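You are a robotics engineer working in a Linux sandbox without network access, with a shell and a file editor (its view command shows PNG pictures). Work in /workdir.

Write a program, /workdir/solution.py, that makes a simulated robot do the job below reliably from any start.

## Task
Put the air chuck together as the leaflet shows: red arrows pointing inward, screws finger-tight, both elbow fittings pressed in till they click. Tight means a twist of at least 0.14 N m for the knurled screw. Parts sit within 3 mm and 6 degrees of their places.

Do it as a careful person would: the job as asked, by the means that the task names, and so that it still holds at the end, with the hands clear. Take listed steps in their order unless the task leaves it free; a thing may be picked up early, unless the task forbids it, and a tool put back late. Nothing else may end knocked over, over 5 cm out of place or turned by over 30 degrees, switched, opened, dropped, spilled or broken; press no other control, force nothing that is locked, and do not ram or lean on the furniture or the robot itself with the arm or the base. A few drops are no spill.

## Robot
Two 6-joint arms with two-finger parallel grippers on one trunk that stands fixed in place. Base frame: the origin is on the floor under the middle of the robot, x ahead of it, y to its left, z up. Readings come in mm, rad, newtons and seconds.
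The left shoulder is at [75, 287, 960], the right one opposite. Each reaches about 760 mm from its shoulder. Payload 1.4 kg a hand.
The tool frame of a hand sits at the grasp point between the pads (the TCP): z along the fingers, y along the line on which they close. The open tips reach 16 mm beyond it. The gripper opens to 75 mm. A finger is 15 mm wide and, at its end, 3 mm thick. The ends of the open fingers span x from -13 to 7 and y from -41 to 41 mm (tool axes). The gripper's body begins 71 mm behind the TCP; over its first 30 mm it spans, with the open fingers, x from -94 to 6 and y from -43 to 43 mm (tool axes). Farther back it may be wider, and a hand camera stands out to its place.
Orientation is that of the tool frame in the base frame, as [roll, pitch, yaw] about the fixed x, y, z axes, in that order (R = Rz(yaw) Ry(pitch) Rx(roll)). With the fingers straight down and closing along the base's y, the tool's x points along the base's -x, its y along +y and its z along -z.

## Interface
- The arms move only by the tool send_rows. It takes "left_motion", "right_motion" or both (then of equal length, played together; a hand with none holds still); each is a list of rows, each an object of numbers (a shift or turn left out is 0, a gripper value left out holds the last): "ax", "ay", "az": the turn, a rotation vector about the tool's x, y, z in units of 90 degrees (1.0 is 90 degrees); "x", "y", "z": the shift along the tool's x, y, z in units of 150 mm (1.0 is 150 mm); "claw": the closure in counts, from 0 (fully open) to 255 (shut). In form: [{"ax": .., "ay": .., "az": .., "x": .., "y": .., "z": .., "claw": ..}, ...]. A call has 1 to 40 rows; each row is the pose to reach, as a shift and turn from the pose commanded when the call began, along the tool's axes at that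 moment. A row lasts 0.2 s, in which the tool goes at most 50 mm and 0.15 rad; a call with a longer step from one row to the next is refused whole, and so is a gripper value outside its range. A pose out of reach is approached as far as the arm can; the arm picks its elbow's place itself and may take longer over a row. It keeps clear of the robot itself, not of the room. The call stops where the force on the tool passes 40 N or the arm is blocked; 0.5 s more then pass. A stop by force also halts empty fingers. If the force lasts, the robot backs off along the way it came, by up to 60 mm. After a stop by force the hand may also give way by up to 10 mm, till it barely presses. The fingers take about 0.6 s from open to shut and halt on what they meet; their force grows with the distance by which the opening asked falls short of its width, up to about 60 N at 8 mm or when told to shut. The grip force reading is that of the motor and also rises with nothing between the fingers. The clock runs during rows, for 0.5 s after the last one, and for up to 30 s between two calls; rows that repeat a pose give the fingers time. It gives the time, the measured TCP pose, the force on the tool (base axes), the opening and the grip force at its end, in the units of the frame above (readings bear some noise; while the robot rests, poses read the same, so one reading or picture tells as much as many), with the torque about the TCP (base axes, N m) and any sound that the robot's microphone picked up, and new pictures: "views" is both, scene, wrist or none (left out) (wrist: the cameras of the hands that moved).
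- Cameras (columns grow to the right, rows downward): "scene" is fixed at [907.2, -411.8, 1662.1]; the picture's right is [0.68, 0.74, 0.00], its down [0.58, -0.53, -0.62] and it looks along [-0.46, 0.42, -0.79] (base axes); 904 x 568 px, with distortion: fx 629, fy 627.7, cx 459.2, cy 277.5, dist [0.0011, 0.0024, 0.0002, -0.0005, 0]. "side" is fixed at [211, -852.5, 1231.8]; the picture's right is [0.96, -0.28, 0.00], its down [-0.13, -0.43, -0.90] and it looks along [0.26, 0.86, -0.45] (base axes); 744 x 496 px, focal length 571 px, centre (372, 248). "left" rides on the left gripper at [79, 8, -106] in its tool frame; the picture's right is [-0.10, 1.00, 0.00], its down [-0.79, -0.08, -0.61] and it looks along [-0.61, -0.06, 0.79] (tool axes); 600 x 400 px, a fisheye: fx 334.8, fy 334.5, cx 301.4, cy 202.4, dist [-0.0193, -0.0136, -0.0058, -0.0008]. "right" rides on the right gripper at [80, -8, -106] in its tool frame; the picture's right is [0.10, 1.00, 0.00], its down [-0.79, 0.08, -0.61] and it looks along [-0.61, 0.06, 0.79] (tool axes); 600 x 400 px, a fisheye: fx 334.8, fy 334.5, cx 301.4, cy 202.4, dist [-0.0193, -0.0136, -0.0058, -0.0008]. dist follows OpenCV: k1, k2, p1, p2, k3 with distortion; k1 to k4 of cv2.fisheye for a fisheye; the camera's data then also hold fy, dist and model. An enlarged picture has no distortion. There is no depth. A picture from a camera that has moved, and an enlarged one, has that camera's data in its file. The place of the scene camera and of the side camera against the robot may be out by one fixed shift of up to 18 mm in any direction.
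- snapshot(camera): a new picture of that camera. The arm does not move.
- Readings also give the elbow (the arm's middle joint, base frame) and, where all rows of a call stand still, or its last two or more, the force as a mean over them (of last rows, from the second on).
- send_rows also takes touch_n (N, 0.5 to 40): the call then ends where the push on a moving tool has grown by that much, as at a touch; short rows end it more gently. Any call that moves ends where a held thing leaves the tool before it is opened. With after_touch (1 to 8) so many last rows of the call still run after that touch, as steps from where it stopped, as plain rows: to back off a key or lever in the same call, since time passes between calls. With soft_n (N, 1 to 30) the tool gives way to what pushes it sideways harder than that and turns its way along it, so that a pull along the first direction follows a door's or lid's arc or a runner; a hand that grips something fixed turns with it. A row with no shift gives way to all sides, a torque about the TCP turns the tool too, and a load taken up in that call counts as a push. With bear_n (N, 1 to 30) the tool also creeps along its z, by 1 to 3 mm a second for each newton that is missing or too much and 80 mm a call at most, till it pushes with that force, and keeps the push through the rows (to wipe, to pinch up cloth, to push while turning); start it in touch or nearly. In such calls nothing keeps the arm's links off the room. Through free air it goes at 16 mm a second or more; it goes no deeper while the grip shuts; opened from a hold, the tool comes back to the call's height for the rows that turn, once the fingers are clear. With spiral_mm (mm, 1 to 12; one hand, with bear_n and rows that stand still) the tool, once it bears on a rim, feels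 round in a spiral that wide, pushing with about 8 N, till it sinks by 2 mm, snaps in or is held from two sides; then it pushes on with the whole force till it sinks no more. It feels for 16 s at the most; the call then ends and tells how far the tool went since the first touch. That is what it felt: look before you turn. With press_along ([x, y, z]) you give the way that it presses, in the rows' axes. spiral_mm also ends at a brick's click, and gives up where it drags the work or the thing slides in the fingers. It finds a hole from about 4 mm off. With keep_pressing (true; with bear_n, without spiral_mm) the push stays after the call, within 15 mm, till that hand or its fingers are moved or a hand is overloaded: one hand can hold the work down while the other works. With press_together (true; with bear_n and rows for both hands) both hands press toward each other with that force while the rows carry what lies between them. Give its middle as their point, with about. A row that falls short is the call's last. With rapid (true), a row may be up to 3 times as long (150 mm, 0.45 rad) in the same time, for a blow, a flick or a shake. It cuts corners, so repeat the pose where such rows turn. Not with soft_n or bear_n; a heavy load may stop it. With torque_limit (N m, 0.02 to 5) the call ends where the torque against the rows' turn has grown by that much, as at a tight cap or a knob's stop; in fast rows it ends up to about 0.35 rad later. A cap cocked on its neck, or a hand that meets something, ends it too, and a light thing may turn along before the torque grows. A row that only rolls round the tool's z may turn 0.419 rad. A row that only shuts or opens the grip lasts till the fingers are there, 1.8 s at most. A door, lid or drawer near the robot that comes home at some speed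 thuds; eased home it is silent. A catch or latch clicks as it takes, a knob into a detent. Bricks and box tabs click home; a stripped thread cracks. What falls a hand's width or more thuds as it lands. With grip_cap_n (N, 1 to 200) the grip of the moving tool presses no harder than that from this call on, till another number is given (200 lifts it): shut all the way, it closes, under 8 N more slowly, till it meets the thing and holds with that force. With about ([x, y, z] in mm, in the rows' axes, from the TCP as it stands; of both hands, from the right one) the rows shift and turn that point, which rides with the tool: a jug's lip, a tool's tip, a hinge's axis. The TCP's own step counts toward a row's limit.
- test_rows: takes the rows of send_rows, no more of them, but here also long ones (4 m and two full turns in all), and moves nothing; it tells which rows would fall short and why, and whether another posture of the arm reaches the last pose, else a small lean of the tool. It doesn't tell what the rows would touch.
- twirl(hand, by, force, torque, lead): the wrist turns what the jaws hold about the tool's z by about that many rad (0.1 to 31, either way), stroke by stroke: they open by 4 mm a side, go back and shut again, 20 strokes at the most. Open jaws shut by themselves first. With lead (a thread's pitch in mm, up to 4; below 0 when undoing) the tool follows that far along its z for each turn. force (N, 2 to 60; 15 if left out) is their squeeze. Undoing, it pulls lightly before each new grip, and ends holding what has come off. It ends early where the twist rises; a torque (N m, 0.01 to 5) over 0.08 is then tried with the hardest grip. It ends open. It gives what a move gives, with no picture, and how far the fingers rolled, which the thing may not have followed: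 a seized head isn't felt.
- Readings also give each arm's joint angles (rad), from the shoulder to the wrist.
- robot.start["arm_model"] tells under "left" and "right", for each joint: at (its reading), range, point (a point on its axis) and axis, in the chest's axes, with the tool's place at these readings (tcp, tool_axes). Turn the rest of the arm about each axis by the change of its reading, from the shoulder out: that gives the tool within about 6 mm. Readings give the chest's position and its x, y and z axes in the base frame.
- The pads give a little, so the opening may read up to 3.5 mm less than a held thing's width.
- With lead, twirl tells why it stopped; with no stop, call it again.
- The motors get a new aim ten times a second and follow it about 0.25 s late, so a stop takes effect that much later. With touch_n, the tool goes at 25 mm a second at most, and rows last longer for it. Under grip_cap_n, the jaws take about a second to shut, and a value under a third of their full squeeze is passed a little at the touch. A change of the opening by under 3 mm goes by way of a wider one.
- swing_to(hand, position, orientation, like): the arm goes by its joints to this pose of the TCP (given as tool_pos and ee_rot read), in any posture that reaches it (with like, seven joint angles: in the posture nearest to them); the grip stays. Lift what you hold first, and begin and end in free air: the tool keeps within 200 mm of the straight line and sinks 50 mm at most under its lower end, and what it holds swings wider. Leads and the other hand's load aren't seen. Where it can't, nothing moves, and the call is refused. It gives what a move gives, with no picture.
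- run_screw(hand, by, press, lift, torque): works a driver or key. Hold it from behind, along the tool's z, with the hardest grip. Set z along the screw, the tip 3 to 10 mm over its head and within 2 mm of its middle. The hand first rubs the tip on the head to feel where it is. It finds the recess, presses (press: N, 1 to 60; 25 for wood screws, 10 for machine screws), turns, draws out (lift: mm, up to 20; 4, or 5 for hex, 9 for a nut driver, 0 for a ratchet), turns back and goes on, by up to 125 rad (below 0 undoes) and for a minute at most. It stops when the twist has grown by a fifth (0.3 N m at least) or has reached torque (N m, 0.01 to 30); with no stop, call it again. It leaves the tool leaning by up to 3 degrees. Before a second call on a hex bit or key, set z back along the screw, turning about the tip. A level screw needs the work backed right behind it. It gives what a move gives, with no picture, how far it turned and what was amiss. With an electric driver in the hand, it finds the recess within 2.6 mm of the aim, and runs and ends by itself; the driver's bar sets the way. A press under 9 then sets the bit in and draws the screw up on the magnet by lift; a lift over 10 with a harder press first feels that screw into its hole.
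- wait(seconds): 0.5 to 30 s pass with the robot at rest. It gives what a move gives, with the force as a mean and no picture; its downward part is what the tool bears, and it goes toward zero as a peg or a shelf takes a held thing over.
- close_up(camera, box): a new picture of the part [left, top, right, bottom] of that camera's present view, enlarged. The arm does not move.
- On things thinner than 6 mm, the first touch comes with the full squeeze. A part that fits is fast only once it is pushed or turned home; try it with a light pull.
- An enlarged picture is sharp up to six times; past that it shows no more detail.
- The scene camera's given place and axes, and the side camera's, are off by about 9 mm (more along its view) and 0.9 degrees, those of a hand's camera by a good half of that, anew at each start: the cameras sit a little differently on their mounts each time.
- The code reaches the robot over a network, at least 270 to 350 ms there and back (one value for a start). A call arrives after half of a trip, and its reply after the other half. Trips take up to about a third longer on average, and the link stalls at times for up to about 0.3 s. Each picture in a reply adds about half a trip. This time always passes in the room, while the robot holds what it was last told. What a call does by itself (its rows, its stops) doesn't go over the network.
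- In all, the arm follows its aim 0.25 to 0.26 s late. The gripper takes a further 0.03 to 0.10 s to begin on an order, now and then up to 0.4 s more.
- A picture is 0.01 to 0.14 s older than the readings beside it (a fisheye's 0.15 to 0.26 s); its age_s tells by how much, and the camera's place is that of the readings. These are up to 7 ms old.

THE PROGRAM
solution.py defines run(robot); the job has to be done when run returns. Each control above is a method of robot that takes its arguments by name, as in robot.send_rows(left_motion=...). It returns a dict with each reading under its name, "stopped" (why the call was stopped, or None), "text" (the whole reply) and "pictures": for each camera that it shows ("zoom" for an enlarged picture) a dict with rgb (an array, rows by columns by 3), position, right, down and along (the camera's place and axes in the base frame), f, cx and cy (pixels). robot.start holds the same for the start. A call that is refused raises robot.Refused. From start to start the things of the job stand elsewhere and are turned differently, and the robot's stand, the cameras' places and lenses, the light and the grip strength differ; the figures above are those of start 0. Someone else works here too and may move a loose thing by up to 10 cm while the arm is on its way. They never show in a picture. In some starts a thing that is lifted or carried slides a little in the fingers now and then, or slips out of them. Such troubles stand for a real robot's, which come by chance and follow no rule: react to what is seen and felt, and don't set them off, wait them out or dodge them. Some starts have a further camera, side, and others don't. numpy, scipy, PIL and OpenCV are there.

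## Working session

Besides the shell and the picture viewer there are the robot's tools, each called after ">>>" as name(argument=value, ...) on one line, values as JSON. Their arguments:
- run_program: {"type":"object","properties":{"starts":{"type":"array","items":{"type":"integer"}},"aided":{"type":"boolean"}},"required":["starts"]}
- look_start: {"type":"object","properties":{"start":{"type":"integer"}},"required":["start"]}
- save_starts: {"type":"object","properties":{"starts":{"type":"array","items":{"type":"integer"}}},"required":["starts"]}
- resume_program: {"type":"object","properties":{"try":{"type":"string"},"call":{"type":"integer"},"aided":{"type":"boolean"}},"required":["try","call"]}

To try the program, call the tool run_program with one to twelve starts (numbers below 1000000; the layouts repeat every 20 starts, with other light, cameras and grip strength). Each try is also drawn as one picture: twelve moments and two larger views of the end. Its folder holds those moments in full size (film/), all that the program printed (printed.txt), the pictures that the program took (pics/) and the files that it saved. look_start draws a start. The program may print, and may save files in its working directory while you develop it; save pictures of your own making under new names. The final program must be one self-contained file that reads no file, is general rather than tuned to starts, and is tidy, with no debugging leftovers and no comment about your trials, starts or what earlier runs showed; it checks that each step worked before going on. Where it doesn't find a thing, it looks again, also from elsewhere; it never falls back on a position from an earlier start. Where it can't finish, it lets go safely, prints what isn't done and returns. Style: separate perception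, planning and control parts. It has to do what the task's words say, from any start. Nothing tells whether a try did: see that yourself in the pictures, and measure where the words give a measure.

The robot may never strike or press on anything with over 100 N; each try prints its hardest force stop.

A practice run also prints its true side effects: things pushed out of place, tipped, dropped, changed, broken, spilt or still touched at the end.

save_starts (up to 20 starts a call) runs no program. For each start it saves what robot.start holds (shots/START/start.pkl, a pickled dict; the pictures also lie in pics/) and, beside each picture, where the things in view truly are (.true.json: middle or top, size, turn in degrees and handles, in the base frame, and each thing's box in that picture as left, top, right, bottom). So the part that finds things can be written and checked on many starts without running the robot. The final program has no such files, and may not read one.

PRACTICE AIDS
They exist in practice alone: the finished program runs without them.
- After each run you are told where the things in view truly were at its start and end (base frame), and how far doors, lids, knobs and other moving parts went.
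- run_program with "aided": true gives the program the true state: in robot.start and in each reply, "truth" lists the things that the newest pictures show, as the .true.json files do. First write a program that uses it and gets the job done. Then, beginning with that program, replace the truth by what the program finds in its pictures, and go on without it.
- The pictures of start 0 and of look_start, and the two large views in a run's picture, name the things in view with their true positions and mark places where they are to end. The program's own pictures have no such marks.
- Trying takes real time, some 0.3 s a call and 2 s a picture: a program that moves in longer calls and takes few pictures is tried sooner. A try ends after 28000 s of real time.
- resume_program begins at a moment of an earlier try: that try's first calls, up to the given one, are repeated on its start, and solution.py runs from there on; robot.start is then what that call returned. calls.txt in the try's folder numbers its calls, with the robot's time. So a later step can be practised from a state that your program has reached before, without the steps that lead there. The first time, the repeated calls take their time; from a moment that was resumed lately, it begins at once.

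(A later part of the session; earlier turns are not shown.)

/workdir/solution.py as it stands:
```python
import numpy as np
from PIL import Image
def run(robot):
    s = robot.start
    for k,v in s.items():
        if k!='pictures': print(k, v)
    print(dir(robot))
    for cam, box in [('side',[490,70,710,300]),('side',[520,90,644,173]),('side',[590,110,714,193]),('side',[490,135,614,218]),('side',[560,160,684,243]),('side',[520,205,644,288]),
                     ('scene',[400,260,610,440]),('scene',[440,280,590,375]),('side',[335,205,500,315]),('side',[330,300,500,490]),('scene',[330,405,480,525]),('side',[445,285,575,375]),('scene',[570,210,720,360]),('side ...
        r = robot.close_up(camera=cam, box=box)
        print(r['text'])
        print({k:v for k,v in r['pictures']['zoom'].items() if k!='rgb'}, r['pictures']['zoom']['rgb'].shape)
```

View /workdir/dev/m0.png

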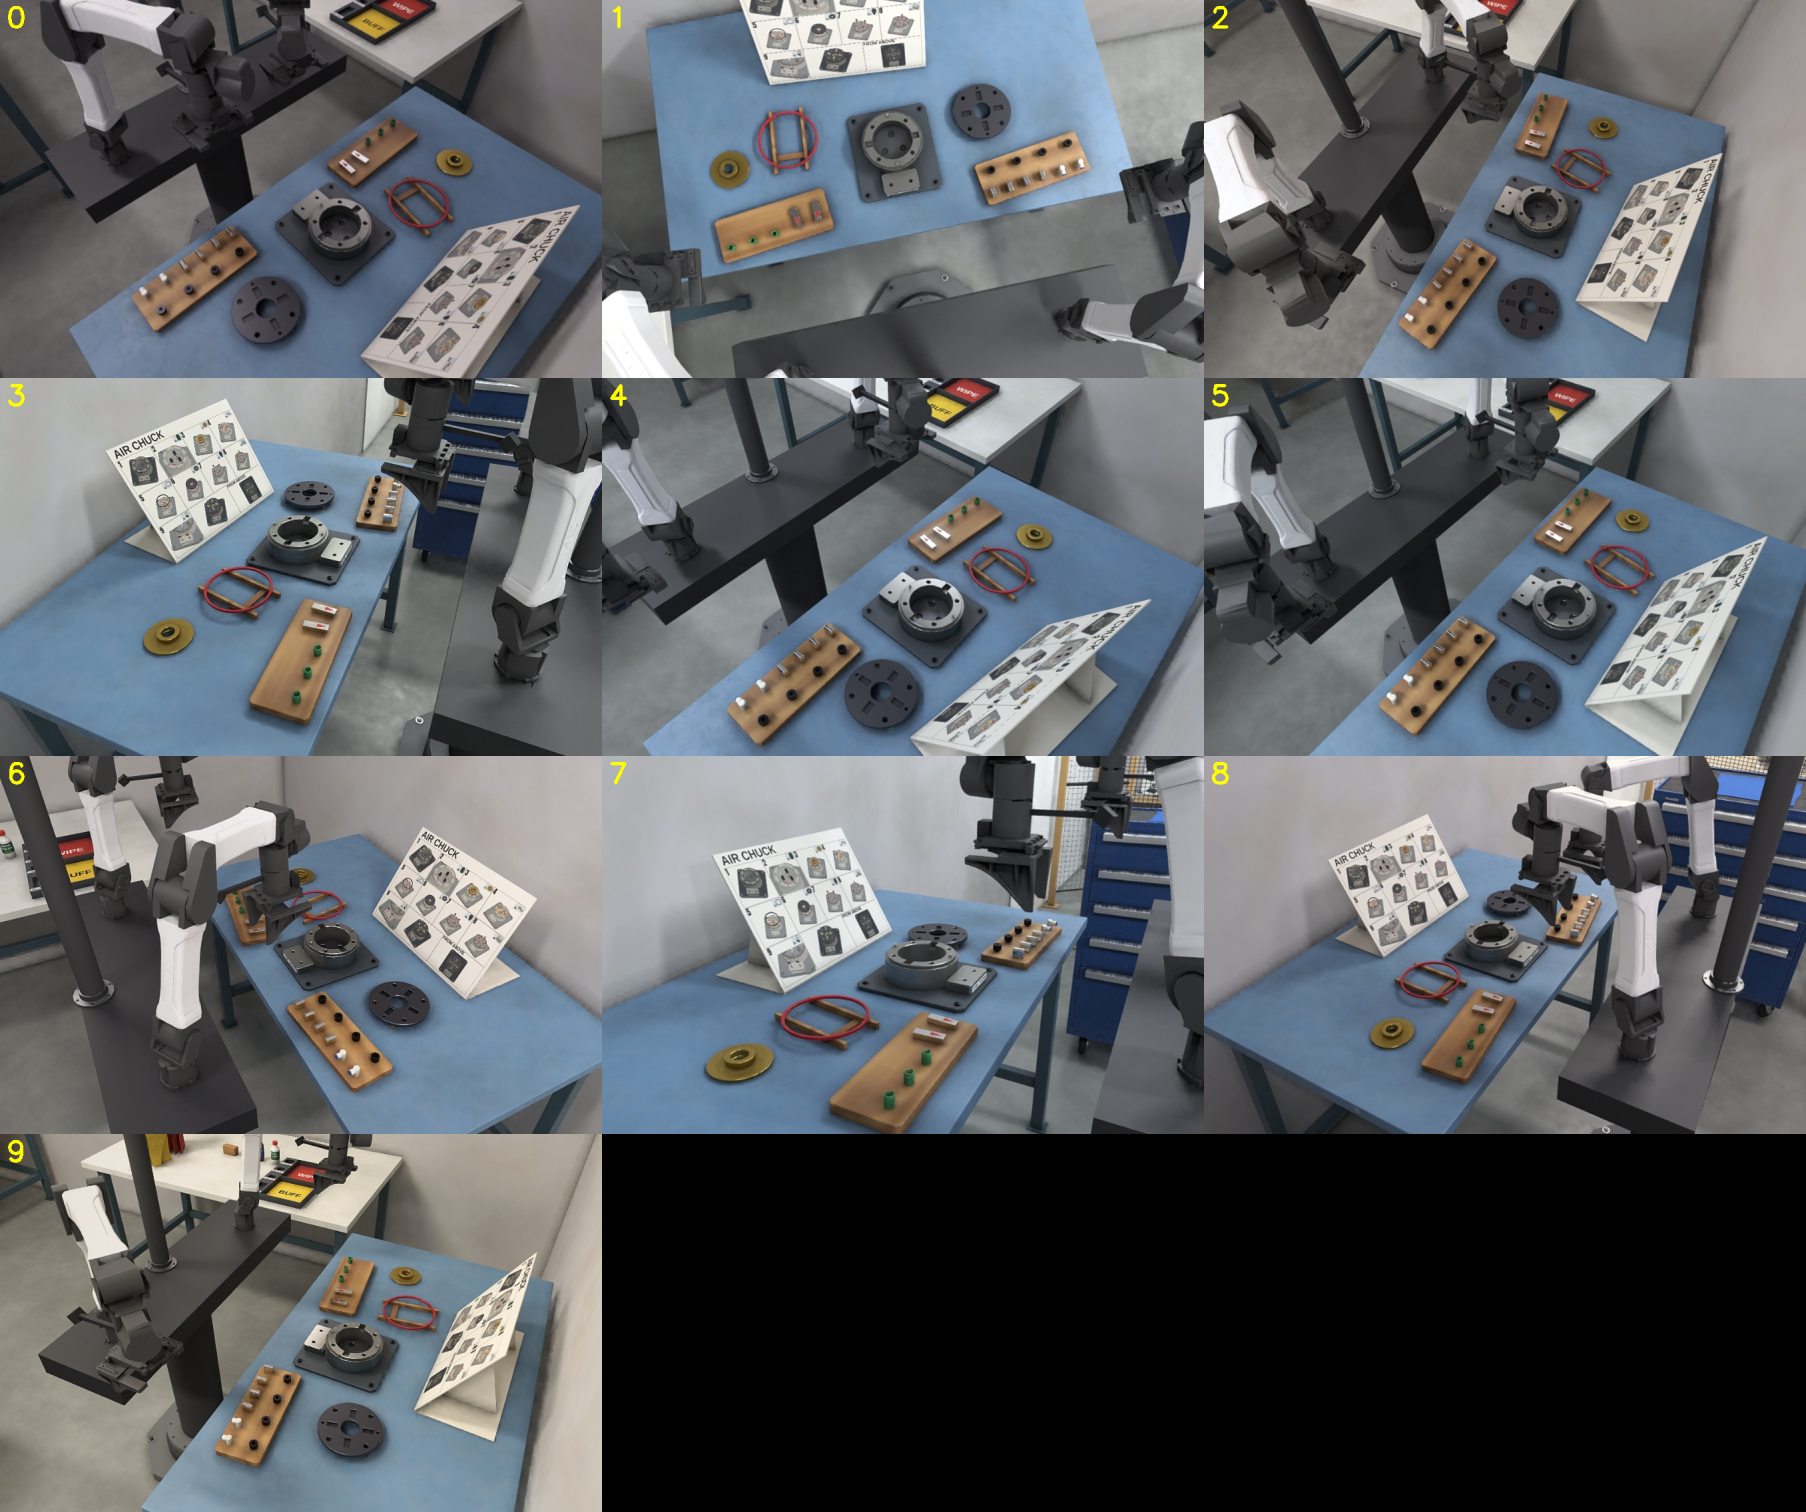

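View /workdir/dev/m1.png

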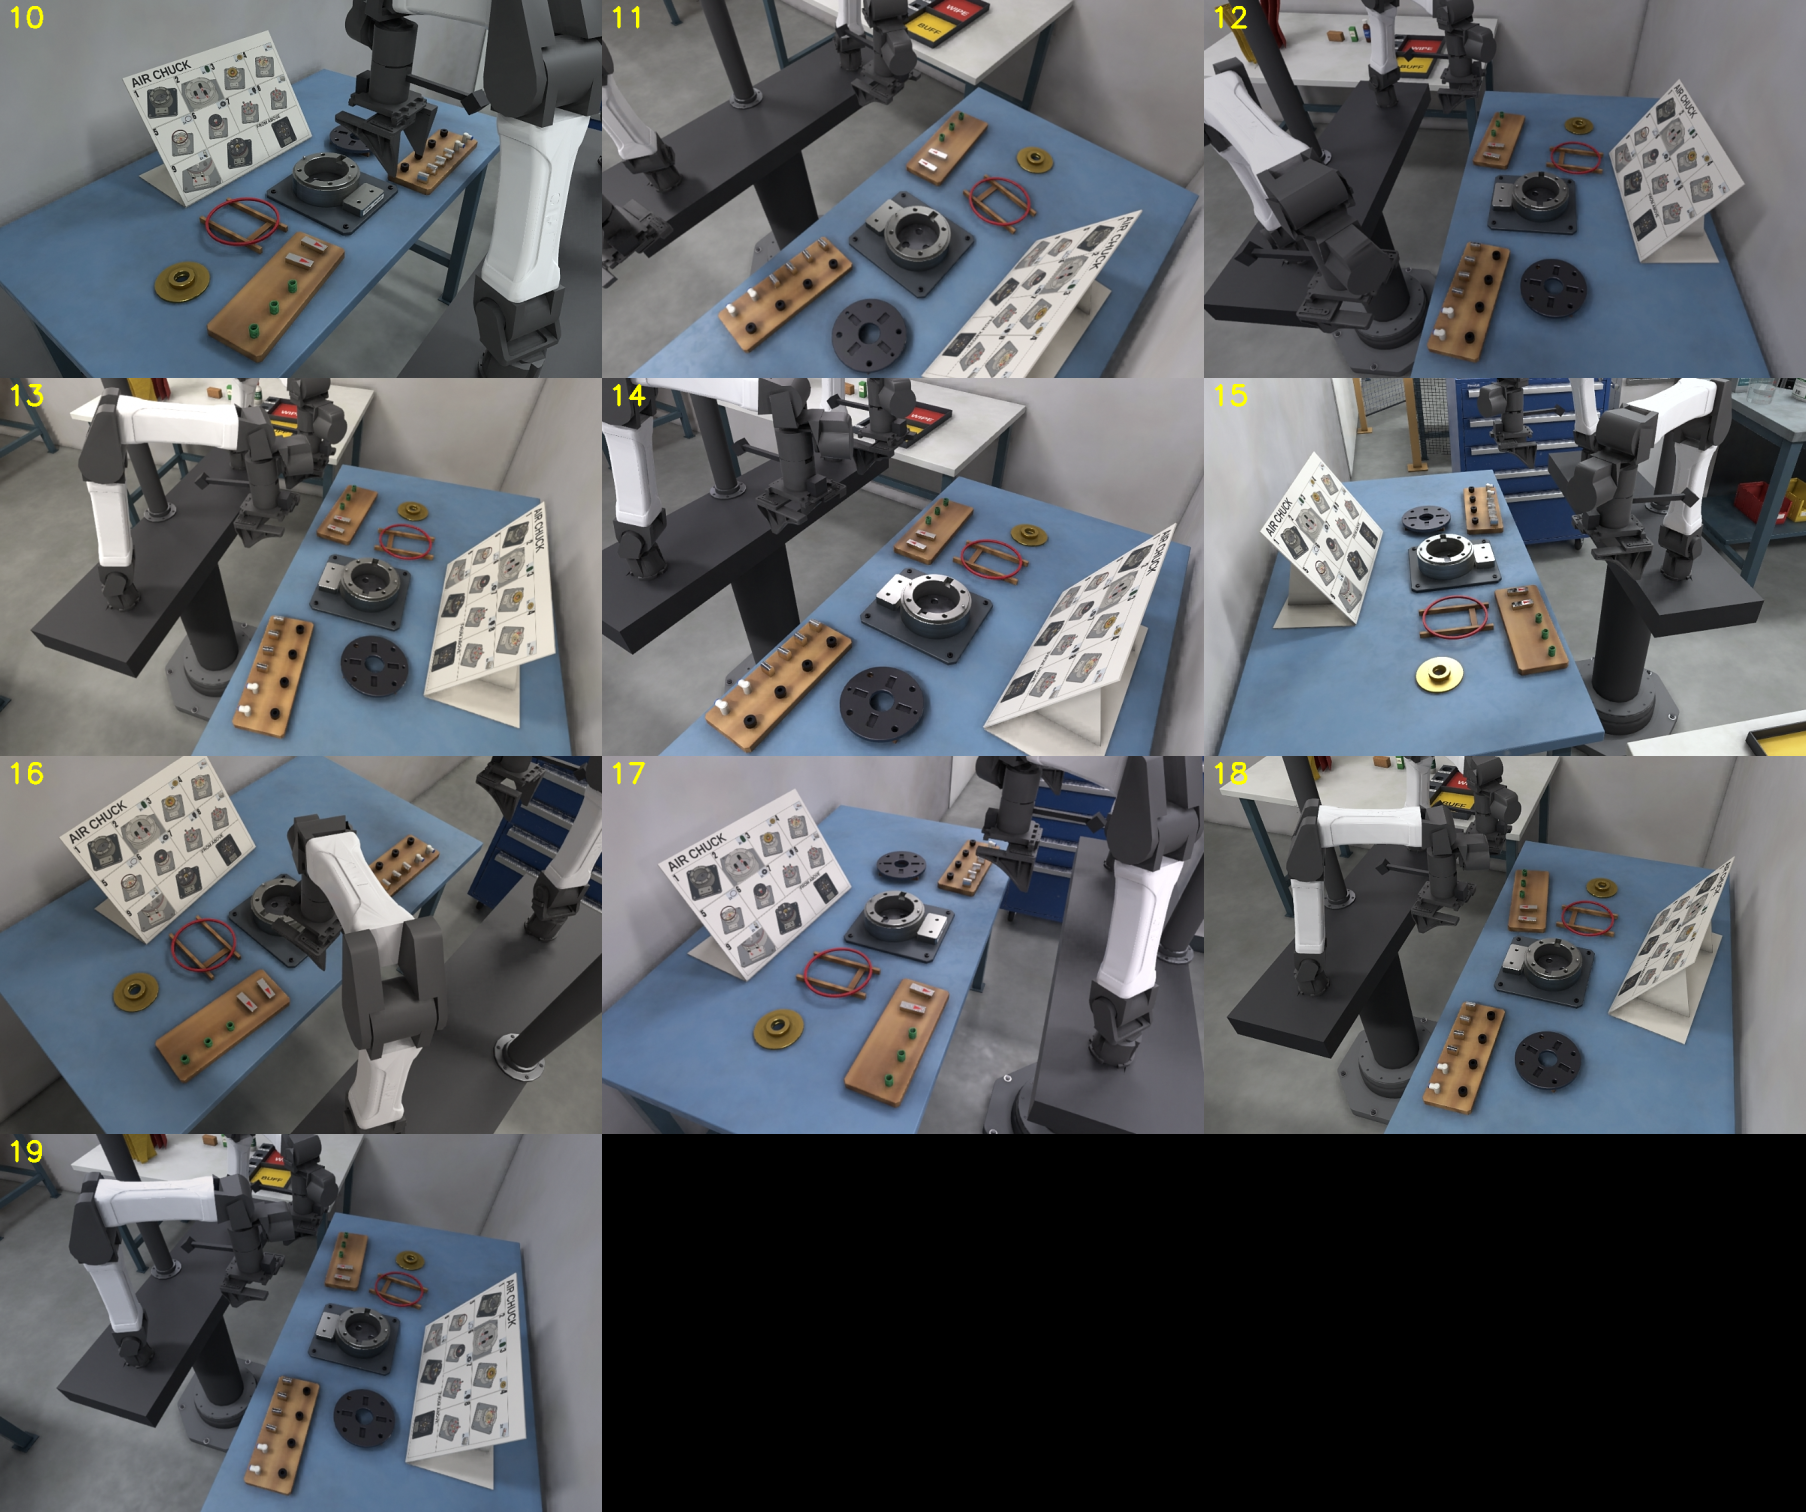

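```bash
cd /workdir; cat > dev/kin0.py <<'EOF'
import pickle, numpy as np, json
from scipy.spatial.transform import Rotation as Rot
np.set_printoptions(precision=2,suppress=True,linewidth=200)
for st in (0,1,7):
  s=pickle.load(open(f'shots/{st}/start.pkl','rb'))
  for side in ('left','right'):
    m=s['arm_model'][side]
    at=np.array(m['at']);P=np.array(m['point']);A=np.array(m['axis'])
    # bring to zero config
    T=np.eye(4); P0=[];A0=[]
    for i in range(7):
        if i==2: continue
        a=A[i]/np.linalg.norm(A[i])
        R=Rot.from_rotvec(a*(0-at[i])).as_matrix(); M=np.eye(4);M[:3,:3]=R;M[:3,3]=P[i]-R@P[i]
        P0.append(T[:3,:3]@P[i]+T[:3,3]);A0.append(T[:3,:3]@a)
        T=T@M
    print(st,side);print(np.hstack([np.array(P0),np.array(A0)]));print(T[:3,:3]@np.array(m['tcp'])+T[:3,3], (T[:3,:3]@np.array(m['tool_axes']).T).ravel())
def ray(j,u,v):
    return np.array(j['along'])+np.array(j['right'])*(u-j['cx'])/j['f']+np.array(j['down'])*(v-j['cy'])/j['f']
def tri(obs):
    A=np.zeros((3,3));b=np.zeros(3)
    for f,u,v in obs:
        j=json.load(open(f'runs/002_start0/pics/{f}_zoom.json'));d=ray(j,u,v);d/=np.linalg.norm(d)
        M=np.eye(3)-np.outer(d,d);A+=M;b+=M@np.array(j['position'])
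    return np.linalg.solve(A,b)
for a,b in [((424,139),(266,97)),((651,330),(462,74)),((425,521),(546,161)),((199,316),(337,187)),((218,100),(125,202)),((89,199),(160,259))]:
    print(tri([('008',*a),('009',*b)]))
EOF
python3 dev/kin0.py
```

```text
0 left
[[ 60.   300.   -40.9    0.     0.    -1.  ]
 [ 80.01 300.02   0.     0.     1.     0.  ]
 [ 79.97 299.95 263.95   0.     1.     0.  ]
 [ 19.93 299.93 508.94   0.     1.    -0.  ]
 [-19.57 300.01 582.9   -1.     0.    -0.  ]
 [ 19.92 264.66 582.94   0.     1.    -0.  ]]
[ 63.92 133.71 582.93] [ 1. -0. -0. -0.  0. -1.  0.  1.  0.]
0 right
[[  60.   -300.    -40.9     0.      0.      1.  ]
 [  79.95 -299.98    0.     -0.      1.      0.  ]
 [  80.03 -299.96  264.03   -0.      1.      0.  ]
 [  20.02 -299.96  509.     -0.      1.      0.  ]
 [ -19.48 -299.96  583.04    1.      0.      0.  ]
 [  20.03 -264.64  583.09    0.      1.      0.  ]]
[  64.05 -133.67  583.08] [ 1.  0.  0. -0.  0.  1.  0. -1.  0.]
1 left
[[ 60.   300.   -40.9    0.     0.    -1.  ]
 [ 80.03 300.01   0.    -0.     1.     0.  ]
 [ 80.02 300.   264.03  -0.     1.     0.  ]
 [ 20.07 299.95 508.97  -0.     1.    -0.  ]
 [-19.48 300.04 582.89  -1.    -0.    -0.  ]
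 [ 20.05 264.67 582.83  -0.     1.     0.  ]]
[ 64.06 133.69 582.85] [ 1. -0.  0.  0. -0. -1.  0.  1. -0.]
1 right
[[  60.   -300.    -40.9     0.      0.      1.  ]
 [  79.98 -300.      0.      0.      1.      0.  ]
 [  80.01 -299.94  263.97    0.      1.     -0.  ]
 [  19.95 -300.01  508.96    0.      1.     -0.  ]
 [ -19.51 -300.02  583.04    1.     -0.     -0.  ]
 [  19.95 -264.8   582.98    0.      1.     -0.  ]]
[  63.94 -133.79  583.01] [ 1. -0.  0. -0. -0.  1. -0. -1. -0.]
7 left
[[ 60.   300.   -40.9    0.     0.    -1.  ]
 [ 80.01 299.95   0.     0.     1.     0.  ]
 [ 80.   299.94 264.03   0.     1.     0.  ]
 [ 20.05 299.96 509.05   0.     1.     0.  ]
 [-19.46 300.01 583.07  -1.     0.    -0.  ]
 [ 20.13 264.72 583.08   0.     1.    -0.  ]]
[ 64.11 133.79 583.05] [ 1. -0. -0. -0.  0. -1.  0.  1.  0.]
7 right
[[  60.   -300.    -40.9     0.      0.      1.  ]
 [  80.02 -299.97    0.     -0.      1.      0.  ]
 [  79.99 -299.93  264.     -0.      1.      0.  ]
 [  20.02 -299.99  509.08   -0.      1.      0.  ]
 [ -19.44 -300.02  583.13    1.     -0.     -0.  ]
 [  20.1  -264.75  583.14    0.      1.     -0.  ]]
[  64.09 -133.75  583.11] [ 1. -0.  0. -0. -0.  1. -0. -1. -0.]
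[516.93  62.16 803.83]
[602.55  61.73 803.56]
[602.22 -24.42 802.69]
[516.67 -23.95 803.19]
[452.19  45.4  773.02]
[452.14  -5.42 772.5 ]
```

```bash
cd /workdir
cat > dev/lib0.py <<'EOF'
import numpy as np, pickle, time
from scipy.spatial.transform import Rotation as Rot
np.set_printoptions(precision=2,suppress=True,linewidth=200)
def pose(p,R):
    T=np.eye(4);T[:3,:3]=R;T[:3,3]=p;return T
def toolR(heading,tilt):
    return Rot.from_euler('z',heading,degrees=True).as_matrix()@Rot.from_euler('y',-tilt,degrees=True).as_matrix()@np.diag([-1.,1,-1])
class Arm:
    def __init__(s,robot,side,log):
        s.robot=robot;s.side=side;s.log=log;s.take(robot.start);s.cmd=s.T.copy()
    def take(s,r):
        s.r=r
        s.T=pose(r[s.side+'_tool_pos'],Rot.from_euler('xyz',r[s.side+'_ee_rot']).as_matrix())
    def row(s,T,claw=None):
        D=np.linalg.inv(s.cmd)@T
        v=Rot.from_matrix(D[:3,:3]).as_rotvec()/(np.pi/2);p=D[:3,3]/150
        r=dict(x=p[0],y=p[1],z=p[2],ax=v[0],ay=v[1],az=v[2]);r={k:float(x) for k,x in r.items()}
        if claw is not None:r['claw']=claw
        return r
    def go(s,T,claw=None,step=30,hold=1,tag='',**kw):
        d=T[:3,3]-s.cmd[:3,3];v=Rot.from_matrix(s.cmd[:3,:3].T@T[:3,:3]).as_rotvec()
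        n=int(max(1,np.ceil(np.linalg.norm(d)/step),np.ceil(np.linalg.norm(v)/0.12)))
        rows=[s.row(pose(s.cmd[:3,3]+d*k/n,s.cmd[:3,:3]@Rot.from_rotvec(v*k/n).as_matrix()),claw) for k in range(1,n+1)]
        rows+=rows[-1:]*hold
        r=s.robot.send_rows(**{s.side+'_motion':rows},**kw);s.take(r);s.cmd=T.copy()
        e=s.T[:3,3]-T[:3,3];er=np.degrees(Rot.from_matrix(s.T[:3,:3]@T[:3,:3].T).as_rotvec())
        print(tag,s.side,'t',r['t'],'cmd',T[:3,3],'err',e,er,'F',r[s.side+'_force'],'w',r[s.side+'_grip_width'],r['stopped'])
        s.log.append(dict(tag=tag,side=s.side,cmd=T.copy(),r=r));return r
    def zoom(s,box,cam=None,tag=''):
        r=s.robot.close_up(camera=cam or s.side,box=box);s.log.append(dict(tag=tag,side=s.side,zoom=cam or s.side,box=box,r=r));return r
EOF
cat dev/lib0.py > solution.py; cat >> solution.py <<'EOF'
def run(robot):
    log=[];L=Arm(robot,'left',log);R=Arm(robot,'right',log)
    t0=time.time()
    R.go(pose([300,-350,1000],toolR(0,0)))
    r=L.go(pose([450,60,930],toolR(-20,0)),views='wrist',tag='a');print(r['text']);print(r.keys())
    r=L.zoom([150,67,450,267]);print(r['text'],{k:(v.shape if k=='rgb' else v) for k,v in r['pictures']['zoom'].items()})
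    r=L.zoom([0,0,300,200]);print(r['text'],{k:(v.shape if k=='rgb' else v) for k,v in r['pictures']['zoom'].items()})
    r=L.zoom([0,0,600,400]);print(r['text'],{k:(v.shape if k=='rgb' else v) for k,v in r['pictures']['zoom'].items()})
    L.go(pose([560,20,880],toolR(-28,30)),views='both',tag='b')
    L.zoom([150,0,450,200])
    L.go(pose([560,20,840],toolR(-28,30)),claw=200,hold=4,views='both',tag='c')
    L.zoom([150,67,450,267])
    L.zoom([330,60,520,300],cam='side')
    print('real',time.time()-t0)
    for ax in range(3):
        for sg in (1,-1):
            for k in range(8):
                T=L.cmd.copy();T[ax,3]+=sg*1.0;L.go(T,hold=0,tag=f'step{ax}{sg}');print('    pos',L.T[:3,3],L.r['left_joint angles'])
    print('real',time.time()-t0)
    pickle.dump(log,open('log.pkl','wb'))
EOF
```

```text
(no output)
```

>>> run_program(starts=[0])

```text
start 0: the program ran to its end; ended at 61 s after 58 calls; force stops 0; side effects: none; picture: runs/003_start0/film.png
truly, at the start (base frame, mm): green spring middle [411.0, 381.0, 768.0], turned -90.0 degrees; green spring middle [411.0, 326.0, 768.0], turned -90.0 degrees; green spring middle [412.0, 271.0, 768.0], turned -90.0 degrees; bronze piston middle [619.0, 408.0, 748.0], turned -96.0 degrees; wedge slide middle [436.0, 212.0, 764.0], turned 4.0 degrees; wedge slide middle [437.0, 160.0, 764.0], turned -4.0 degrees; red seal ring middle [642.0, 214.0, 757.0], turned -100.0 degrees; chuck cover middle [595.0, -257.0, 759.0], turned -101.0 degrees; locating block middle [392.0, -203.0, 769.0], turned 3.0 degrees; locating block middle [392.0, -247.0, 769.0], turned -3.0 degrees; locating block middle [392.0, -291.0, 769.0], turned 3.0 degrees; locating block middle [392.0, -335.0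, 770.0], turned -3.0 degrees; knurled screw middle [448.0, -218.0, 761.0], turned -90.0 degrees; knurled screw middle [448.0, -288.0, 761.0], turned -90.0 degrees; knurled screw middle [448.0, -358.0, 761.0], turned -90.0 degrees; knurled screw middle [447.0, -428.0, 761.0], turned -90.0 degrees
truly, at the end (base frame, mm): green spring middle [411.0, 381.0, 768.0], turned -90.0 degrees; green spring middle [411.0, 326.0, 768.0], turned -90.0 degrees; green spring middle [412.0, 271.0, 768.0], turned -90.0 degrees; bronze piston middle [619.0, 408.0, 748.0], turned -96.0 degrees; wedge slide middle [436.0, 212.0, 764.0], turned 4.0 degrees; wedge slide middle [437.0, 160.0, 764.0], turned -4.0 degrees; red seal ring middle [642.0, 214.0, 757.0], turned -100.0 degrees; chuck cover middle [595.0, -257.0, 759.0], turned -101.0 degrees; locating block middle [392.0, -203.0, 769.0], turned 3.0 degrees; locating block middle [392.0, -247.0, 769.0], turned -3.0 degrees; locating block middle [392.0, -291.0, 769.0], turned 3.0 degrees; locating block middle [392.0, -335.0, 770.0], turned -3.0 degrees; knurled screw middle [448.0, -218.0, 761.0], turned -90.0 degrees; knurled screw middle [448.0, -288.0, 761.0], turned -90.0 degrees; knurled screw middle [448.0, -358.0, 761.0], turned -90.0 degrees; knurled screw middle [447.0, -428.0, 761.0], turned -90.0 degrees
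tep21 left t 48.8 cmd [560.  20. 844.] err [-32.5  15.2   6. ] [-0.21  0.21  3.23] F [-2.2, 3.1, -1.5] w 15.7 None
    pos [527.5  35.2 850. ] [0.522, 0.812, 0.0, 1.246, 0.564, 1.611, 0.08]
step21 left t 49.8 cmd [560.  20. 845.] err [-32.6  15.4   5.2] [-0.16  0.31  3.23] F [-1.0, 0.7, -1.4] w 15.7 None
    pos [527.4  35.4 850.2] [0.522, 0.81, 0.0, 1.246, 0.565, 1.611, 0.08]
step21 left t 50.8 cmd [560.  20. 846.] err [-31.6  14.6   6.7] [-0.26  0.1   3.23] F [-1.5, 1.0, -1.6] w 15.7 None
    pos [528.4  34.6 852.7] [0.522, 0.81, 0.0, 1.237, 0.572, 1.611, 0.08]
step21 left t 51.8 cmd [560.  20. 847.] err [-31.7  14.7   5.9] [-0.21  0.21  3.23] F [-0.4, 0.0, -1.8] w 15.7 None
    pos [528.3  34.7 852.9] [0.522, 0.81, 0.0, 1.237, 0.574, 1.611, 0.08]
step21 left t 52.8 cmd [560.  20. 848.] err [-32.   14.8   5. ] [-0.16  0.31  3.23] F [-2.0, 1.6, -1.7] w 15.7 None
    pos [528.   34.8 853. ] [0.522, 0.81, 0.0, 1.236, 0.576, 1.611, 0.08]
step2-1 left t 53.9 cmd [560.  20. 847.] err [-32.1  14.7   6.2] [-0.21  0.21  3.23] F [-1.0, -0.1, -1.5] w 15.7 None
    pos [527.9  34.7 853.2] [0.522, 0.81, 0.0, 1.236, 0.576, 1.611, 0.08]
step2-1 left t 54.9 cmd [560.  20. 846.] err [-32.   14.4   7.2] [-0.21  0.21  3.23] F [-4.6, 3.3, -2.2] w 15.7 None
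    pos [528.   34.4 853.2] [0.522, 0.81, 0.0, 1.234, 0.576, 1.611, 0.08]
step2-1 left t 55.9 cmd [560.  20. 845.] err [-31.8  14.3   8.5] [-0.26  0.1   3.23] F [0.2, 0.2, -0.4] w 15.7 None
    pos [528.2  34.3 853.5] [0.522, 0.81, 0.0, 1.234, 0.576, 1.611, 0.08]
step2-1 left t 56.9 cmd [560.  20. 844.] err [-31.8  14.3   9.3] [-0.26  0.1   3.23] F [0.4, 0.5, 0.0] w 15.7 None
    pos [528.2  34.3 853.3] [0.522, 0.81, 0.0, 1.234, 0.576, 1.611, 0.08]
step2-1 left t 57.9 cmd [560.  20. 843.] err [-31.3  14.5  10.4] [-0.3   0.12  3.2 ] F [-0.8, 0.4, -0.7] w 15.7 None
    pos [528.7  34.5 853.4] [0.522, 0.81, 0.0, 1.234, 0.576, 1.611, 0.08]
step2-1 left t 58.9 cmd [560.  20. 842.] err [-31.4  14.5  11.2] [-0.26  0.1   3.23] F [2.6, -1.6, -0.1] w 15.7 None
    pos [528.6  34.5 853.2] [0.522, 0.812, 0.0, 1.234, 0.576, 1.611, 0.08]
step2-1 left t 59.9 cmd [560.  20. 841.] err [-31.6  14.1  12. ] [-0.26  0.1   3.23] F [0.3, -0.1, 0.4] w 15.7 None
    pos [528.4  34.1 853. ] [0.522, 0.812, 0.0, 1.234, 0.576, 1.611, 0.08]
step2-1 left t 61.0 cmd [560.  20. 840.] err [-31.4  14.3  13. ] [-0.26  0.1   3.23] F [1.4, -0.8, 0.6] w 15.7 None
    pos [528.6  34.3 853. ] [0.522, 0.812, 0.0, 1.234, 0.574, 1.611, 0.08]
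real 68.19138026237488
```

```bash
cd /workdir; d=$(ls -d runs/* | tail -1); ls $d $d/pics; cat $d/printed.txt
```

```text
runs/003_start0:
calls.txt
film
film.png
log.pkl
pics
printed.txt
solution.py

runs/003_start0/pics:
000_left.json
000_left.png
000_right.json
000_right.png
000_scene.json
000_scene.png
000_side.json
000_side.png
002_left.json
002_left.png
003_zoom.json
003_zoom.png
005_zoom.json
005_zoom.png
006_zoom.json
006_zoom.png
007_left.json
007_left.png
007_scene.json
007_scene.png
008_zoom.json
008_zoom.png
009_left.json
009_left.png
009_scene.json
009_scene.png
010_zoom.json
010_zoom.png
011_zoom.json
011_zoom.png
 right t 2.4 cmd [ 300. -350. 1000.] err [-0.8  0.6  4.1] [-0.61 -0.17 -0.21] F [-0.4, 1.0, 1.0] w 75.0 None
a left t 4.6 cmd [450.  60. 930.] err [-26.1   0.2  13.5] [-2.11 -2.44  3.43] F [-10.1, 5.4, -5.1] w 75.0 None
t: 4.6
left_tool_pos: [423.9, 60.2, 943.5]
left_ee_rot: [-3.12, 0.052, 2.853]
left_force: [-10.1, 5.4, -5.1]
left_torque: [-0.17, -0.23, 0.04]
left_grip_width: 75.0
left_finger_force: 0.0
left_joint angles: [0.553, 0.845, 0.0, 0.766, 1.475, 1.564, 0.265]
left_elbow: [243.1, 186.8, 1132.9]
left hand out of reach, approached as far as the arm can: row 7 (row 7: joint 4 at its end (1 is at the shoulder); short by 10.0 mm and 0.017 rad)
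right_tool_pos: [299.2, -349.5, 1004.0]
right_ee_rot: [-3.131, 0.003, 3.138]
right_force: [-0.6, 0.4, 0.3]
right_torque: [-0.05, 0.05, 0.0]
right_grip_width: 75.0
right_finger_force: 0.0
right_joint angles: [-0.168, 0.056, 0.0, 1.672, 1.408, 1.581, -0.162]
right_elbow: [94.1, -307.0, 1221.8]
left joints allow a turn about the tool's z of: [2.269, -1.745]
chest position: [0.0, -0.1, 960.1]
chest axes: [[1.0, 0.0, 0.0], [0.0, 1.0, 0.0], [0.0, 0.0, 1.0]]
dict_keys(['stopped', 'text', 't', 'left_tool_pos', 'left_ee_rot', 'left_force', 'left_torque', 'left_grip_width', 'left_finger_force', 'left_joint angles', 'left_elbow', 'left hand out of reach, approached as far as the arm can', 'right_tool_pos', 'right_ee_rot', 'right_force', 'right_torque', 'right_grip_width', 'right_finger_force', 'right_joint angles', 'right_elbow', "left joints allow a turn about the tool's z of", 'chest position', 'chest axes', 'pictures'])
1.73 times; it has an f, cx and cy of its own {'position': array([ 346.4,   94.8, 1044.5]), 'right': array([ 0.38,  0.93, -0.02]), 'down': array([ 0.7 , -0.27,  0.66]), 'along': array([ 0.6 , -0.26, -0.75]), 'f': 579.1, 'cx': 303.1, 'cy': 374.2, 'age_s': 0.191, 'rgb': (600, 600, 3)}
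0.84 times; it has an f, cx and cy of its own {'position': array([ 346.4,   94.8, 1044.5]), 'right': array([ 0.38,  0.93, -0.02]), 'down': array([ 0.7 , -0.27,  0.66]), 'along': array([ 0.6 , -0.26, -0.75]), 'f': 280.3, 'cx': 600.9, 'cy': 600.9, 'age_s': 0.195, 'rgb': (600, 600, 3)}
0.42 times; it has an f, cx and cy of its own {'position': array([ 346.5,   94.8, 1044.5]), 'right': array([ 0.38,  0.93, -0.02]), 'down': array([ 0.7 , -0.27,  0.66]), 'along': array([ 0.6 , -0.26, -0.75]), 'f': 139.9, 'cx': 299.8, 'cy': 299.8, 'age_s': 0.175, 'rgb': (600, 600, 3)}
b left t 8.2 cmd [560.  20. 880.] err [-35.1  10.2   6.4] [-0.25  0.92  3.37] F [5.9, -3.1, 1.2] w 75.0 None
c left t 11.0 cmd [560.  20. 840.] err [-31.6   8.5  21.6] [-1.04 -0.6   3.33] F [0.3, -0.9, 0.9] w 15.7 None
real 28.445879697799683
step01 left t 13.3 cmd [561.  20. 840.] err [-32.2   9.7  21. ] [-0.99 -0.5   3.28] F [1.5, -1.3, 1.1] w 15.7 None
    pos [528.8  29.7 861. ] [0.529, 0.799, 0.0, 1.229, 0.574, 1.611, 0.089]
step01 left t 14.3 cmd [562.  20. 840.] err [-32.5  10.8  20.8] [-0.95 -0.52  3.31] F [-2.3, 0.5, 0.5] w 15.7 None
    pos [529.5  30.8 860.8] [0.525, 0.799, 0.0, 1.229, 0.574, 1.611, 0.087]
step01 left t 15.3 cmd [563.  20. 840.] err [-33.8  11.1  19.9] [-0.9  -0.41  3.31] F [-3.7, 1.6, 0.4] w 15.7 None
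    pos [529.2  31.1 859.9] [0.525, 0.801, 0.0, 1.23, 0.574, 1.611, 0.087]
step01 left t 16.3 cmd [564.  20. 840.] err [-34.8  12.2  17. ] [-0.68 -0.2   3.37] F [-4.7, 2.3, 0.5] w 15.7 None
    pos [529.2  32.2 857. ] [0.524, 0.806, 0.0, 1.23, 0.574, 1.611, 0.086]
step01 left t 17.4 cmd [565.  20. 840.] err [-33.9  12.3  18.8] [-0.83 -0.51  3.37] F [-5.9, 2.7, -0.2] w 15.7 None
    pos [531.1  32.3 858.8] [0.522, 0.806, 0.0, 1.225, 0.574, 1.611, 0.084]
step01 left t 18.4 cmd [566.  20. 840.] err [-33.4  11.5  18.1] [-0.88 -0.61  3.36] F [-4.8, 2.1, 0.3] w 15.7 None
    pos [532.6  31.5 858.1] [0.522, 0.813, 0.0, 1.216, 0.574, 1.611, 0.084]
step01 left t 19.4 cmd [567.  20. 840.] err [-32.1  11.   19.2] [-1.01 -0.87  3.36] F [-5.1, 1.1, 1.0] w 15.7 None
    pos [534.9  31.  859.2] [0.52, 0.817, 0.0, 1.208, 0.574, 1.609, 0.082]
step01 left t 20.4 cmd [568.  20. 840.] err [-31.9  10.7  19. ] [-1.03 -0.92  3.36] F [-6.7, 2.5, -0.2] w 15.7 None
    pos [536.1  30.7 859. ] [0.52, 0.822, 0.0, 1.199, 0.576, 1.611, 0.082]
step0-1 left t 21.4 cmd [567.  20. 840.] err [-30.8  10.6  19.1] [-1.03 -0.92  3.36] F [-3.4, 0.4, 0.0] w 15.7 None
    pos [536.2  30.6 859.1] [0.52, 0.822, 0.0, 1.199, 0.576, 1.611, 0.082]
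step0-1 left t 22.5 cmd [566.  20. 840.] err [-29.9  10.3  19.2] [-1.03 -0.92  3.36] F [-2.6, 0.9, -0.3] w 15.7 None
    pos [536.1  30.3 859.2] [0.52, 0.822, 0.0, 1.197, 0.576, 1.611, 0.084]
step0-1 left t 23.5 cmd [565.  20. 840.] err [-29.2  10.9  18.6] [-0.98 -0.82  3.36] F [1.5, -0.3, 0.9] w 15.7 None
    pos [535.8  30.9 858.6] [0.52, 0.822, 0.0, 1.199, 0.576, 1.611, 0.082]
step0-1 left t 24.5 cmd [564.  20. 840.] err [-30.   11.5  16.5] [-0.83 -0.51  3.37] F [2.0, -1.0, 1.2] w 15.7 None
    pos [534.   31.5 856.5] [0.52, 0.822, 0.0, 1.206, 0.578, 1.611, 0.084]
step0-1 left t 25.5 cmd [563.  20. 840.] err [-31.4  12.7  13.2] [-0.52 -0.09  3.43] F [2.7, -1.4, 0.5] w 15.7 None
    pos [531.6  32.7 853.2] [0.522, 0.822, 0.0, 1.216, 0.576, 1.611, 0.084]
step0-1 left t 26.5 cmd [562.  20. 840.] err [-31.7  12.9  11.7] [-0.39  0.17  3.37] F [3.7, -2.5, -0.2] w 15.7 None
    pos [530.3  32.9 851.7] [0.522, 0.822, 0.0, 1.222, 0.576, 1.611, 0.084]
step0-1 left t 27.5 cmd [561.  20. 840.] err [-31.8  13.1  10.7] [-0.25  0.35  3.4 ] F [4.0, -2.5, 0.2] w 15.7 None
    pos [529.2  33.1 850.7] [0.522, 0.822, 0.0, 1.223, 0.576, 1.611, 0.084]
step0-1 left t 28.5 cmd [560.  20. 840.] err [-31.6  13.4   9. ] [-0.13  0.48  3.31] F [4.5, -3.1, -0.6] w 15.7 None
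    pos [528.4  33.4 849. ] [0.524, 0.822, 0.0, 1.23, 0.574, 1.611, 0.084]
step11 left t 29.5 cmd [560.  21. 840.] err [-31.5  12.7   9. ] [-0.1   0.54  3.43] F [5.0, -3.4, 0.2] w 15.7 None
    pos [528.5  33.7 849. ] [0.522, 0.822, 0.0, 1.23, 0.574, 1.611, 0.084]
step11 left t 30.5 cmd [560.  22. 840.] err [-33.1  13.4   6.1] [0.02 0.79 3.43] F [5.3, -2.7, 0.9] w 15.7 None
    pos [526.9  35.4 846.1] [0.522, 0.822, 0.0, 1.239, 0.571, 1.611, 0.084]
step11 left t 31.6 cmd [560.  23. 840.] err [-33.1  12.8   5.8] [0.03 0.92 3.4 ] F [4.3, -2.7, 0.1] w 15.7 None
    pos [526.9  35.8 845.8] [0.52, 0.822, 0.0, 1.241, 0.571, 1.611, 0.082]
step11 left t 32.6 cmd [560.  24. 840.] err [-34.4  12.7   5. ] [0.05 0.97 3.4 ] F [5.4, -3.2, 0.2] w 15.7 None
    pos [525.6  36.7 845. ] [0.52, 0.819, 0.0, 1.248, 0.567, 1.611, 0.082]
step11 left t 33.6 cmd [560.  25. 840.] err [-34.4  12.3   3.9] [0.05 0.97 3.4 ] F [5.5, -3.9, 0.0] w 15.7 None
    pos [525.6  37.3 843.9] [0.518, 0.819, 0.0, 1.253, 0.564, 1.609, 0.082]
step11 left t 34.6 cmd [560.  26. 840.] err [-34.1  11.3   5.1] [0.09 0.82 3.46] F [4.3, -2.5, 0.6] w 15.7 None
    pos [525.9  37.3 845.1] [0.518, 0.817, 0.0, 1.253, 0.565, 1.609, 0.082]
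step11 left t 35.6 cmd [560.  27. 840.] err [-35.   11.4   4.1] [0.14 0.93 3.46] F [5.7, -3.5, 1.9] w 15.7 None
    pos [525.   38.4 844.1] [0.518, 0.813, 0.0, 1.26, 0.562, 1.609, 0.08]
step11 left t 36.6 cmd [560.  28. 840.] err [-34.4  12.1   4.1] [0.14 0.93 3.46] F [8.8, -6.6, -0.3] w 15.7 None
    pos [525.6  40.1 844.1] [0.515, 0.812, 0.0, 1.262, 0.56, 1.609, 0.079]
step1-1 left t 37.6 cmd [560.  27. 840.] err [-34.6  13.    3.8] [0.28 0.98 3.51] F [4.2, -3.3, -0.4] w 15.7 None
    pos [525.4  40.  843.8] [0.515, 0.813, 0.0, 1.264, 0.56, 1.609, 0.079]
step1-1 left t 38.6 cmd [560.  26. 840.] err [-34.8  13.7   3.7] [0.28 0.98 3.51] F [2.2, -1.6, -0.6] w 15.7 None
    pos [525.2  39.7 843.7] [0.517, 0.813, 0.0, 1.264, 0.56, 1.611, 0.079]
step1-1 left t 39.6 cmd [560.  25. 840.] err [-35.5  13.4   3.7] [0.29 0.98 3.4 ] F [-0.9, -0.5, -1.1] w 15.7 None
    pos [524.5  38.4 843.7] [0.518, 0.813, 0.0, 1.264, 0.56, 1.611, 0.08]
step1-1 left t 40.7 cmd [560.  24. 840.] err [-35.1  15.    4. ] [0.29 0.98 3.4 ] F [3.2, -1.6, -0.6] w 15.7 None
    pos [524.9  39.  844. ] [0.517, 0.812, 0.0, 1.264, 0.56, 1.611, 0.079]
step1-1 left t 41.7 cmd [560.  23. 840.] err [-35.3  15.7   3.8] [0.2  1.03 3.34] F [-2.7, 2.1, -1.7] w 15.7 None
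    pos [524.7  38.7 843.8] [0.518, 0.813, 0.0, 1.264, 0.56, 1.611, 0.079]
step1-1 left t 42.7 cmd [560.  22. 840.] err [-35.3  15.3   4.6] [0.18 0.78 3.28] F [-3.8, 2.2, -1.7] w 15.7 None
    pos [524.7  37.3 844.6] [0.52, 0.813, 0.0, 1.262, 0.56, 1.611, 0.08]
step1-1 left t 43.7 cmd [560.  21. 840.] err [-35.2  16.3   4.9] [0.1  0.82 3.23] F [-2.5, 1.7, -1.2] w 15.7 None
    pos [524.8  37.3 844.9] [0.52, 0.812, 0.0, 1.262, 0.56, 1.611, 0.08]
step1-1 left t 44.7 cmd [560.  20. 840.] err [-33.8  16.    6.7] [-0.08  0.46  3.23] F [-2.8, 1.2, -0.6] w 15.7 None
    pos [526.2  36.  846.7] [0.522, 0.812, 0.0, 1.255, 0.56, 1.611, 0.08]
step21 left t 45.7 cmd [560.  20. 841.] err [-33.8  15.8   6.2] [-0.08  0.46  3.23] F [-1.3, 0.5, -1.6] w 15.7 None
    pos [526.2  35.8 847.2] [0.522, 0.812, 0.0, 1.255, 0.56, 1.611, 0.08]
step21 left t 46.8 cmd [560.  20. 842.] err [-33.2  15.6   6.2] [-0.13  0.36  3.23] F [-3.5, 1.8, -1.7] w 15.7 None
    pos [526.8  35.6 848.2] [0.522, 0.812, 0.0, 1.251, 0.56, 1.611, 0.08]
step21 left t 47.8 cmd [560.  20. 843.] err [-33.1  15.6   5.4] [-0.16  0.31  3.23] F [-1.5, 1.0, -1.4] w 15.7 None
    pos [526.9  35.6 848.4] [0.522, 0.812, 0.0, 1.251, 0.56, 1.611, 0.08]
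step21 left t 48.8 cmd [560.  20. 844.] err [-32.5  15.2   6. ] [-0.21  0.21  3.23] F [-2.2, 3.1, -1.5] w 15.7 None
    pos [527.5  35.2 850. ] [0.522, 0.812, 0.0, 1.246, 0.564, 1.611, 0.08]
step21 left t 49.8 cmd [560.  20. 845.] err [-32.6  15.4   5.2] [-0.16  0.31  3.23] F [-1.0, 0.7, -1.4] w 15.7 None
    pos [527.4  35.4 850.2] [0.522, 0.81, 0.0, 1.246, 0.565, 1.611, 0.08]
step21 left t 50.8 cmd [560.  20. 846.] err [-31.6  14.6   6.7] [-0.26  0.1   3.23] F [-1.5, 1.0, -1.6] w 15.7 None
    pos [528.4  34.6 852.7] [0.522, 0.81, 0.0, 1.237, 0.572, 1.611, 0.08]
step21 left t 51.8 cmd [560.  20. 847.] err [-31.7  14.7   5.9] [-0.21  0.21  3.23] F [-0.4, 0.0, -1.8] w 15.7 None
    pos [528.3  34.7 852.9] [0.522, 0.81, 0.0, 1.237, 0.574, 1.611, 0.08]
step21 left t 52.8 cmd [560.  20. 848.] err [-32.   14.8   5. ] [-0.16  0.31  3.23] F [-2.0, 1.6, -1.7] w 15.7 None
    pos [528.   34.8 853. ] [0.522, 0.81, 0.0, 1.236, 0.576, 1.611, 0.08]
step2-1 left t 53.9 cmd [560.  20. 847.] err [-32.1  14.7   6.2] [-0.21  0.21  3.23] F [-1.0, -0.1, -1.5] w 15.7 None
    pos [527.9  34.7 853.2] [0.522, 0.81, 0.0, 1.236, 0.576, 1.611, 0.08]
step2-1 left t 54.9 cmd [560.  20. 846.] err [-32.   14.4   7.2] [-0.21  0.21  3.23] F [-4.6, 3.3, -2.2] w 15.7 None
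    pos [528.   34.4 853.2] [0.522, 0.81, 0.0, 1.234, 0.576, 1.611, 0.08]
step2-1 left t 55.9 cmd [560.  20. 845.] err [-31.8  14.3   8.5] [-0.26  0.1   3.23] F [0.2, 0.2, -0.4] w 15.7 None
    pos [528.2  34.3 853.5] [0.522, 0.81, 0.0, 1.234, 0.576, 1.611, 0.08]
step2-1 left t 56.9 cmd [560.  20. 844.] err [-31.8  14.3   9.3] [-0.26  0.1   3.23] F [0.4, 0.5, 0.0] w 15.7 None
    pos [528.2  34.3 853.3] [0.522, 0.81, 0.0, 1.234, 0.576, 1.611, 0.08]
step2-1 left t 57.9 cmd [560.  20. 843.] err [-31.3  14.5  10.4] [-0.3   0.12  3.2 ] F [-0.8, 0.4, -0.7] w 15.7 None
    pos [528.7  34.5 853.4] [0.522, 0.81, 0.0, 1.234, 0.576, 1.611, 0.08]
step2-1 left t 58.9 cmd [560.  20. 842.] err [-31.4  14.5  11.2] [-0.26  0.1   3.23] F [2.6, -1.6, -0.1] w 15.7 None
    pos [528.6  34.5 853.2] [0.522, 0.812, 0.0, 1.234, 0.576, 1.611, 0.08]
step2-1 left t 59.9 cmd [560.  20. 841.] err [-31.6  14.1  12. ] [-0.26  0.1   3.23] F [0.3, -0.1, 0.4] w 15.7 None
    pos [528.4  34.1 853. ] [0.522, 0.812, 0.0, 1.234, 0.576, 1.611, 0.08]
step2-1 left t 61.0 cmd [560.  20. 840.] err [-31.4  14.3  13. ] [-0.26  0.1   3.23] F [1.4, -0.8, 0.6] w 15.7 None
    pos [528.6  34.3 853. ] [0.522, 0.812, 0.0, 1.234, 0.574, 1.611, 0.08]
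real 68.19138026237488
```

```bash
cd /workdir; cat > dev/tile.py <<'EOF'
import sys
from PIL import Image, ImageDraw
def tile(files,out,cols=2,w=None):
    ims=[Image.open(f).convert('RGB') if isinstance(f,str) else Image.fromarray(f) for f in files]
    if w: ims=[i.resize((w,int(i.height*w/i.width)),Image.LANCZOS) for i in ims]
    W=max(i.width for i in ims);rows=[ims[i:i+cols] for i in range(0,len(ims),cols)]
    H=[max(i.height for i in r) for r in rows]
    o=Image.new('RGB',(W*min(cols,len(ims)),sum(H)));y=0;k=0
    for r,h in zip(rows,H):
        for c,i in enumerate(r):
            o.paste(i,(c*W,y))
            if isinstance(files[k],str): ImageDraw.Draw(o).text((c*W+3,y+3),files[k].split('/')[-1],fill=(255,255,0))
            k+=1
        y+=h
    o.save(out)
if __name__=='__main__':
    d=sys.argv[1];cols=int(sys.argv[2]);w=int(sys.argv[3])
    tile([f'{d}/{f}.png' for f in sys.argv[4:]],'/workdir/dev/t.png',cols,w or None)
EOF
python3 dev/tile.py runs/003_start0/pics 3 600 002_left 007_left 009_left 003_zoom 008_zoom 010_zoom 011_zoom 009_scene
```

```text
(no output)
```

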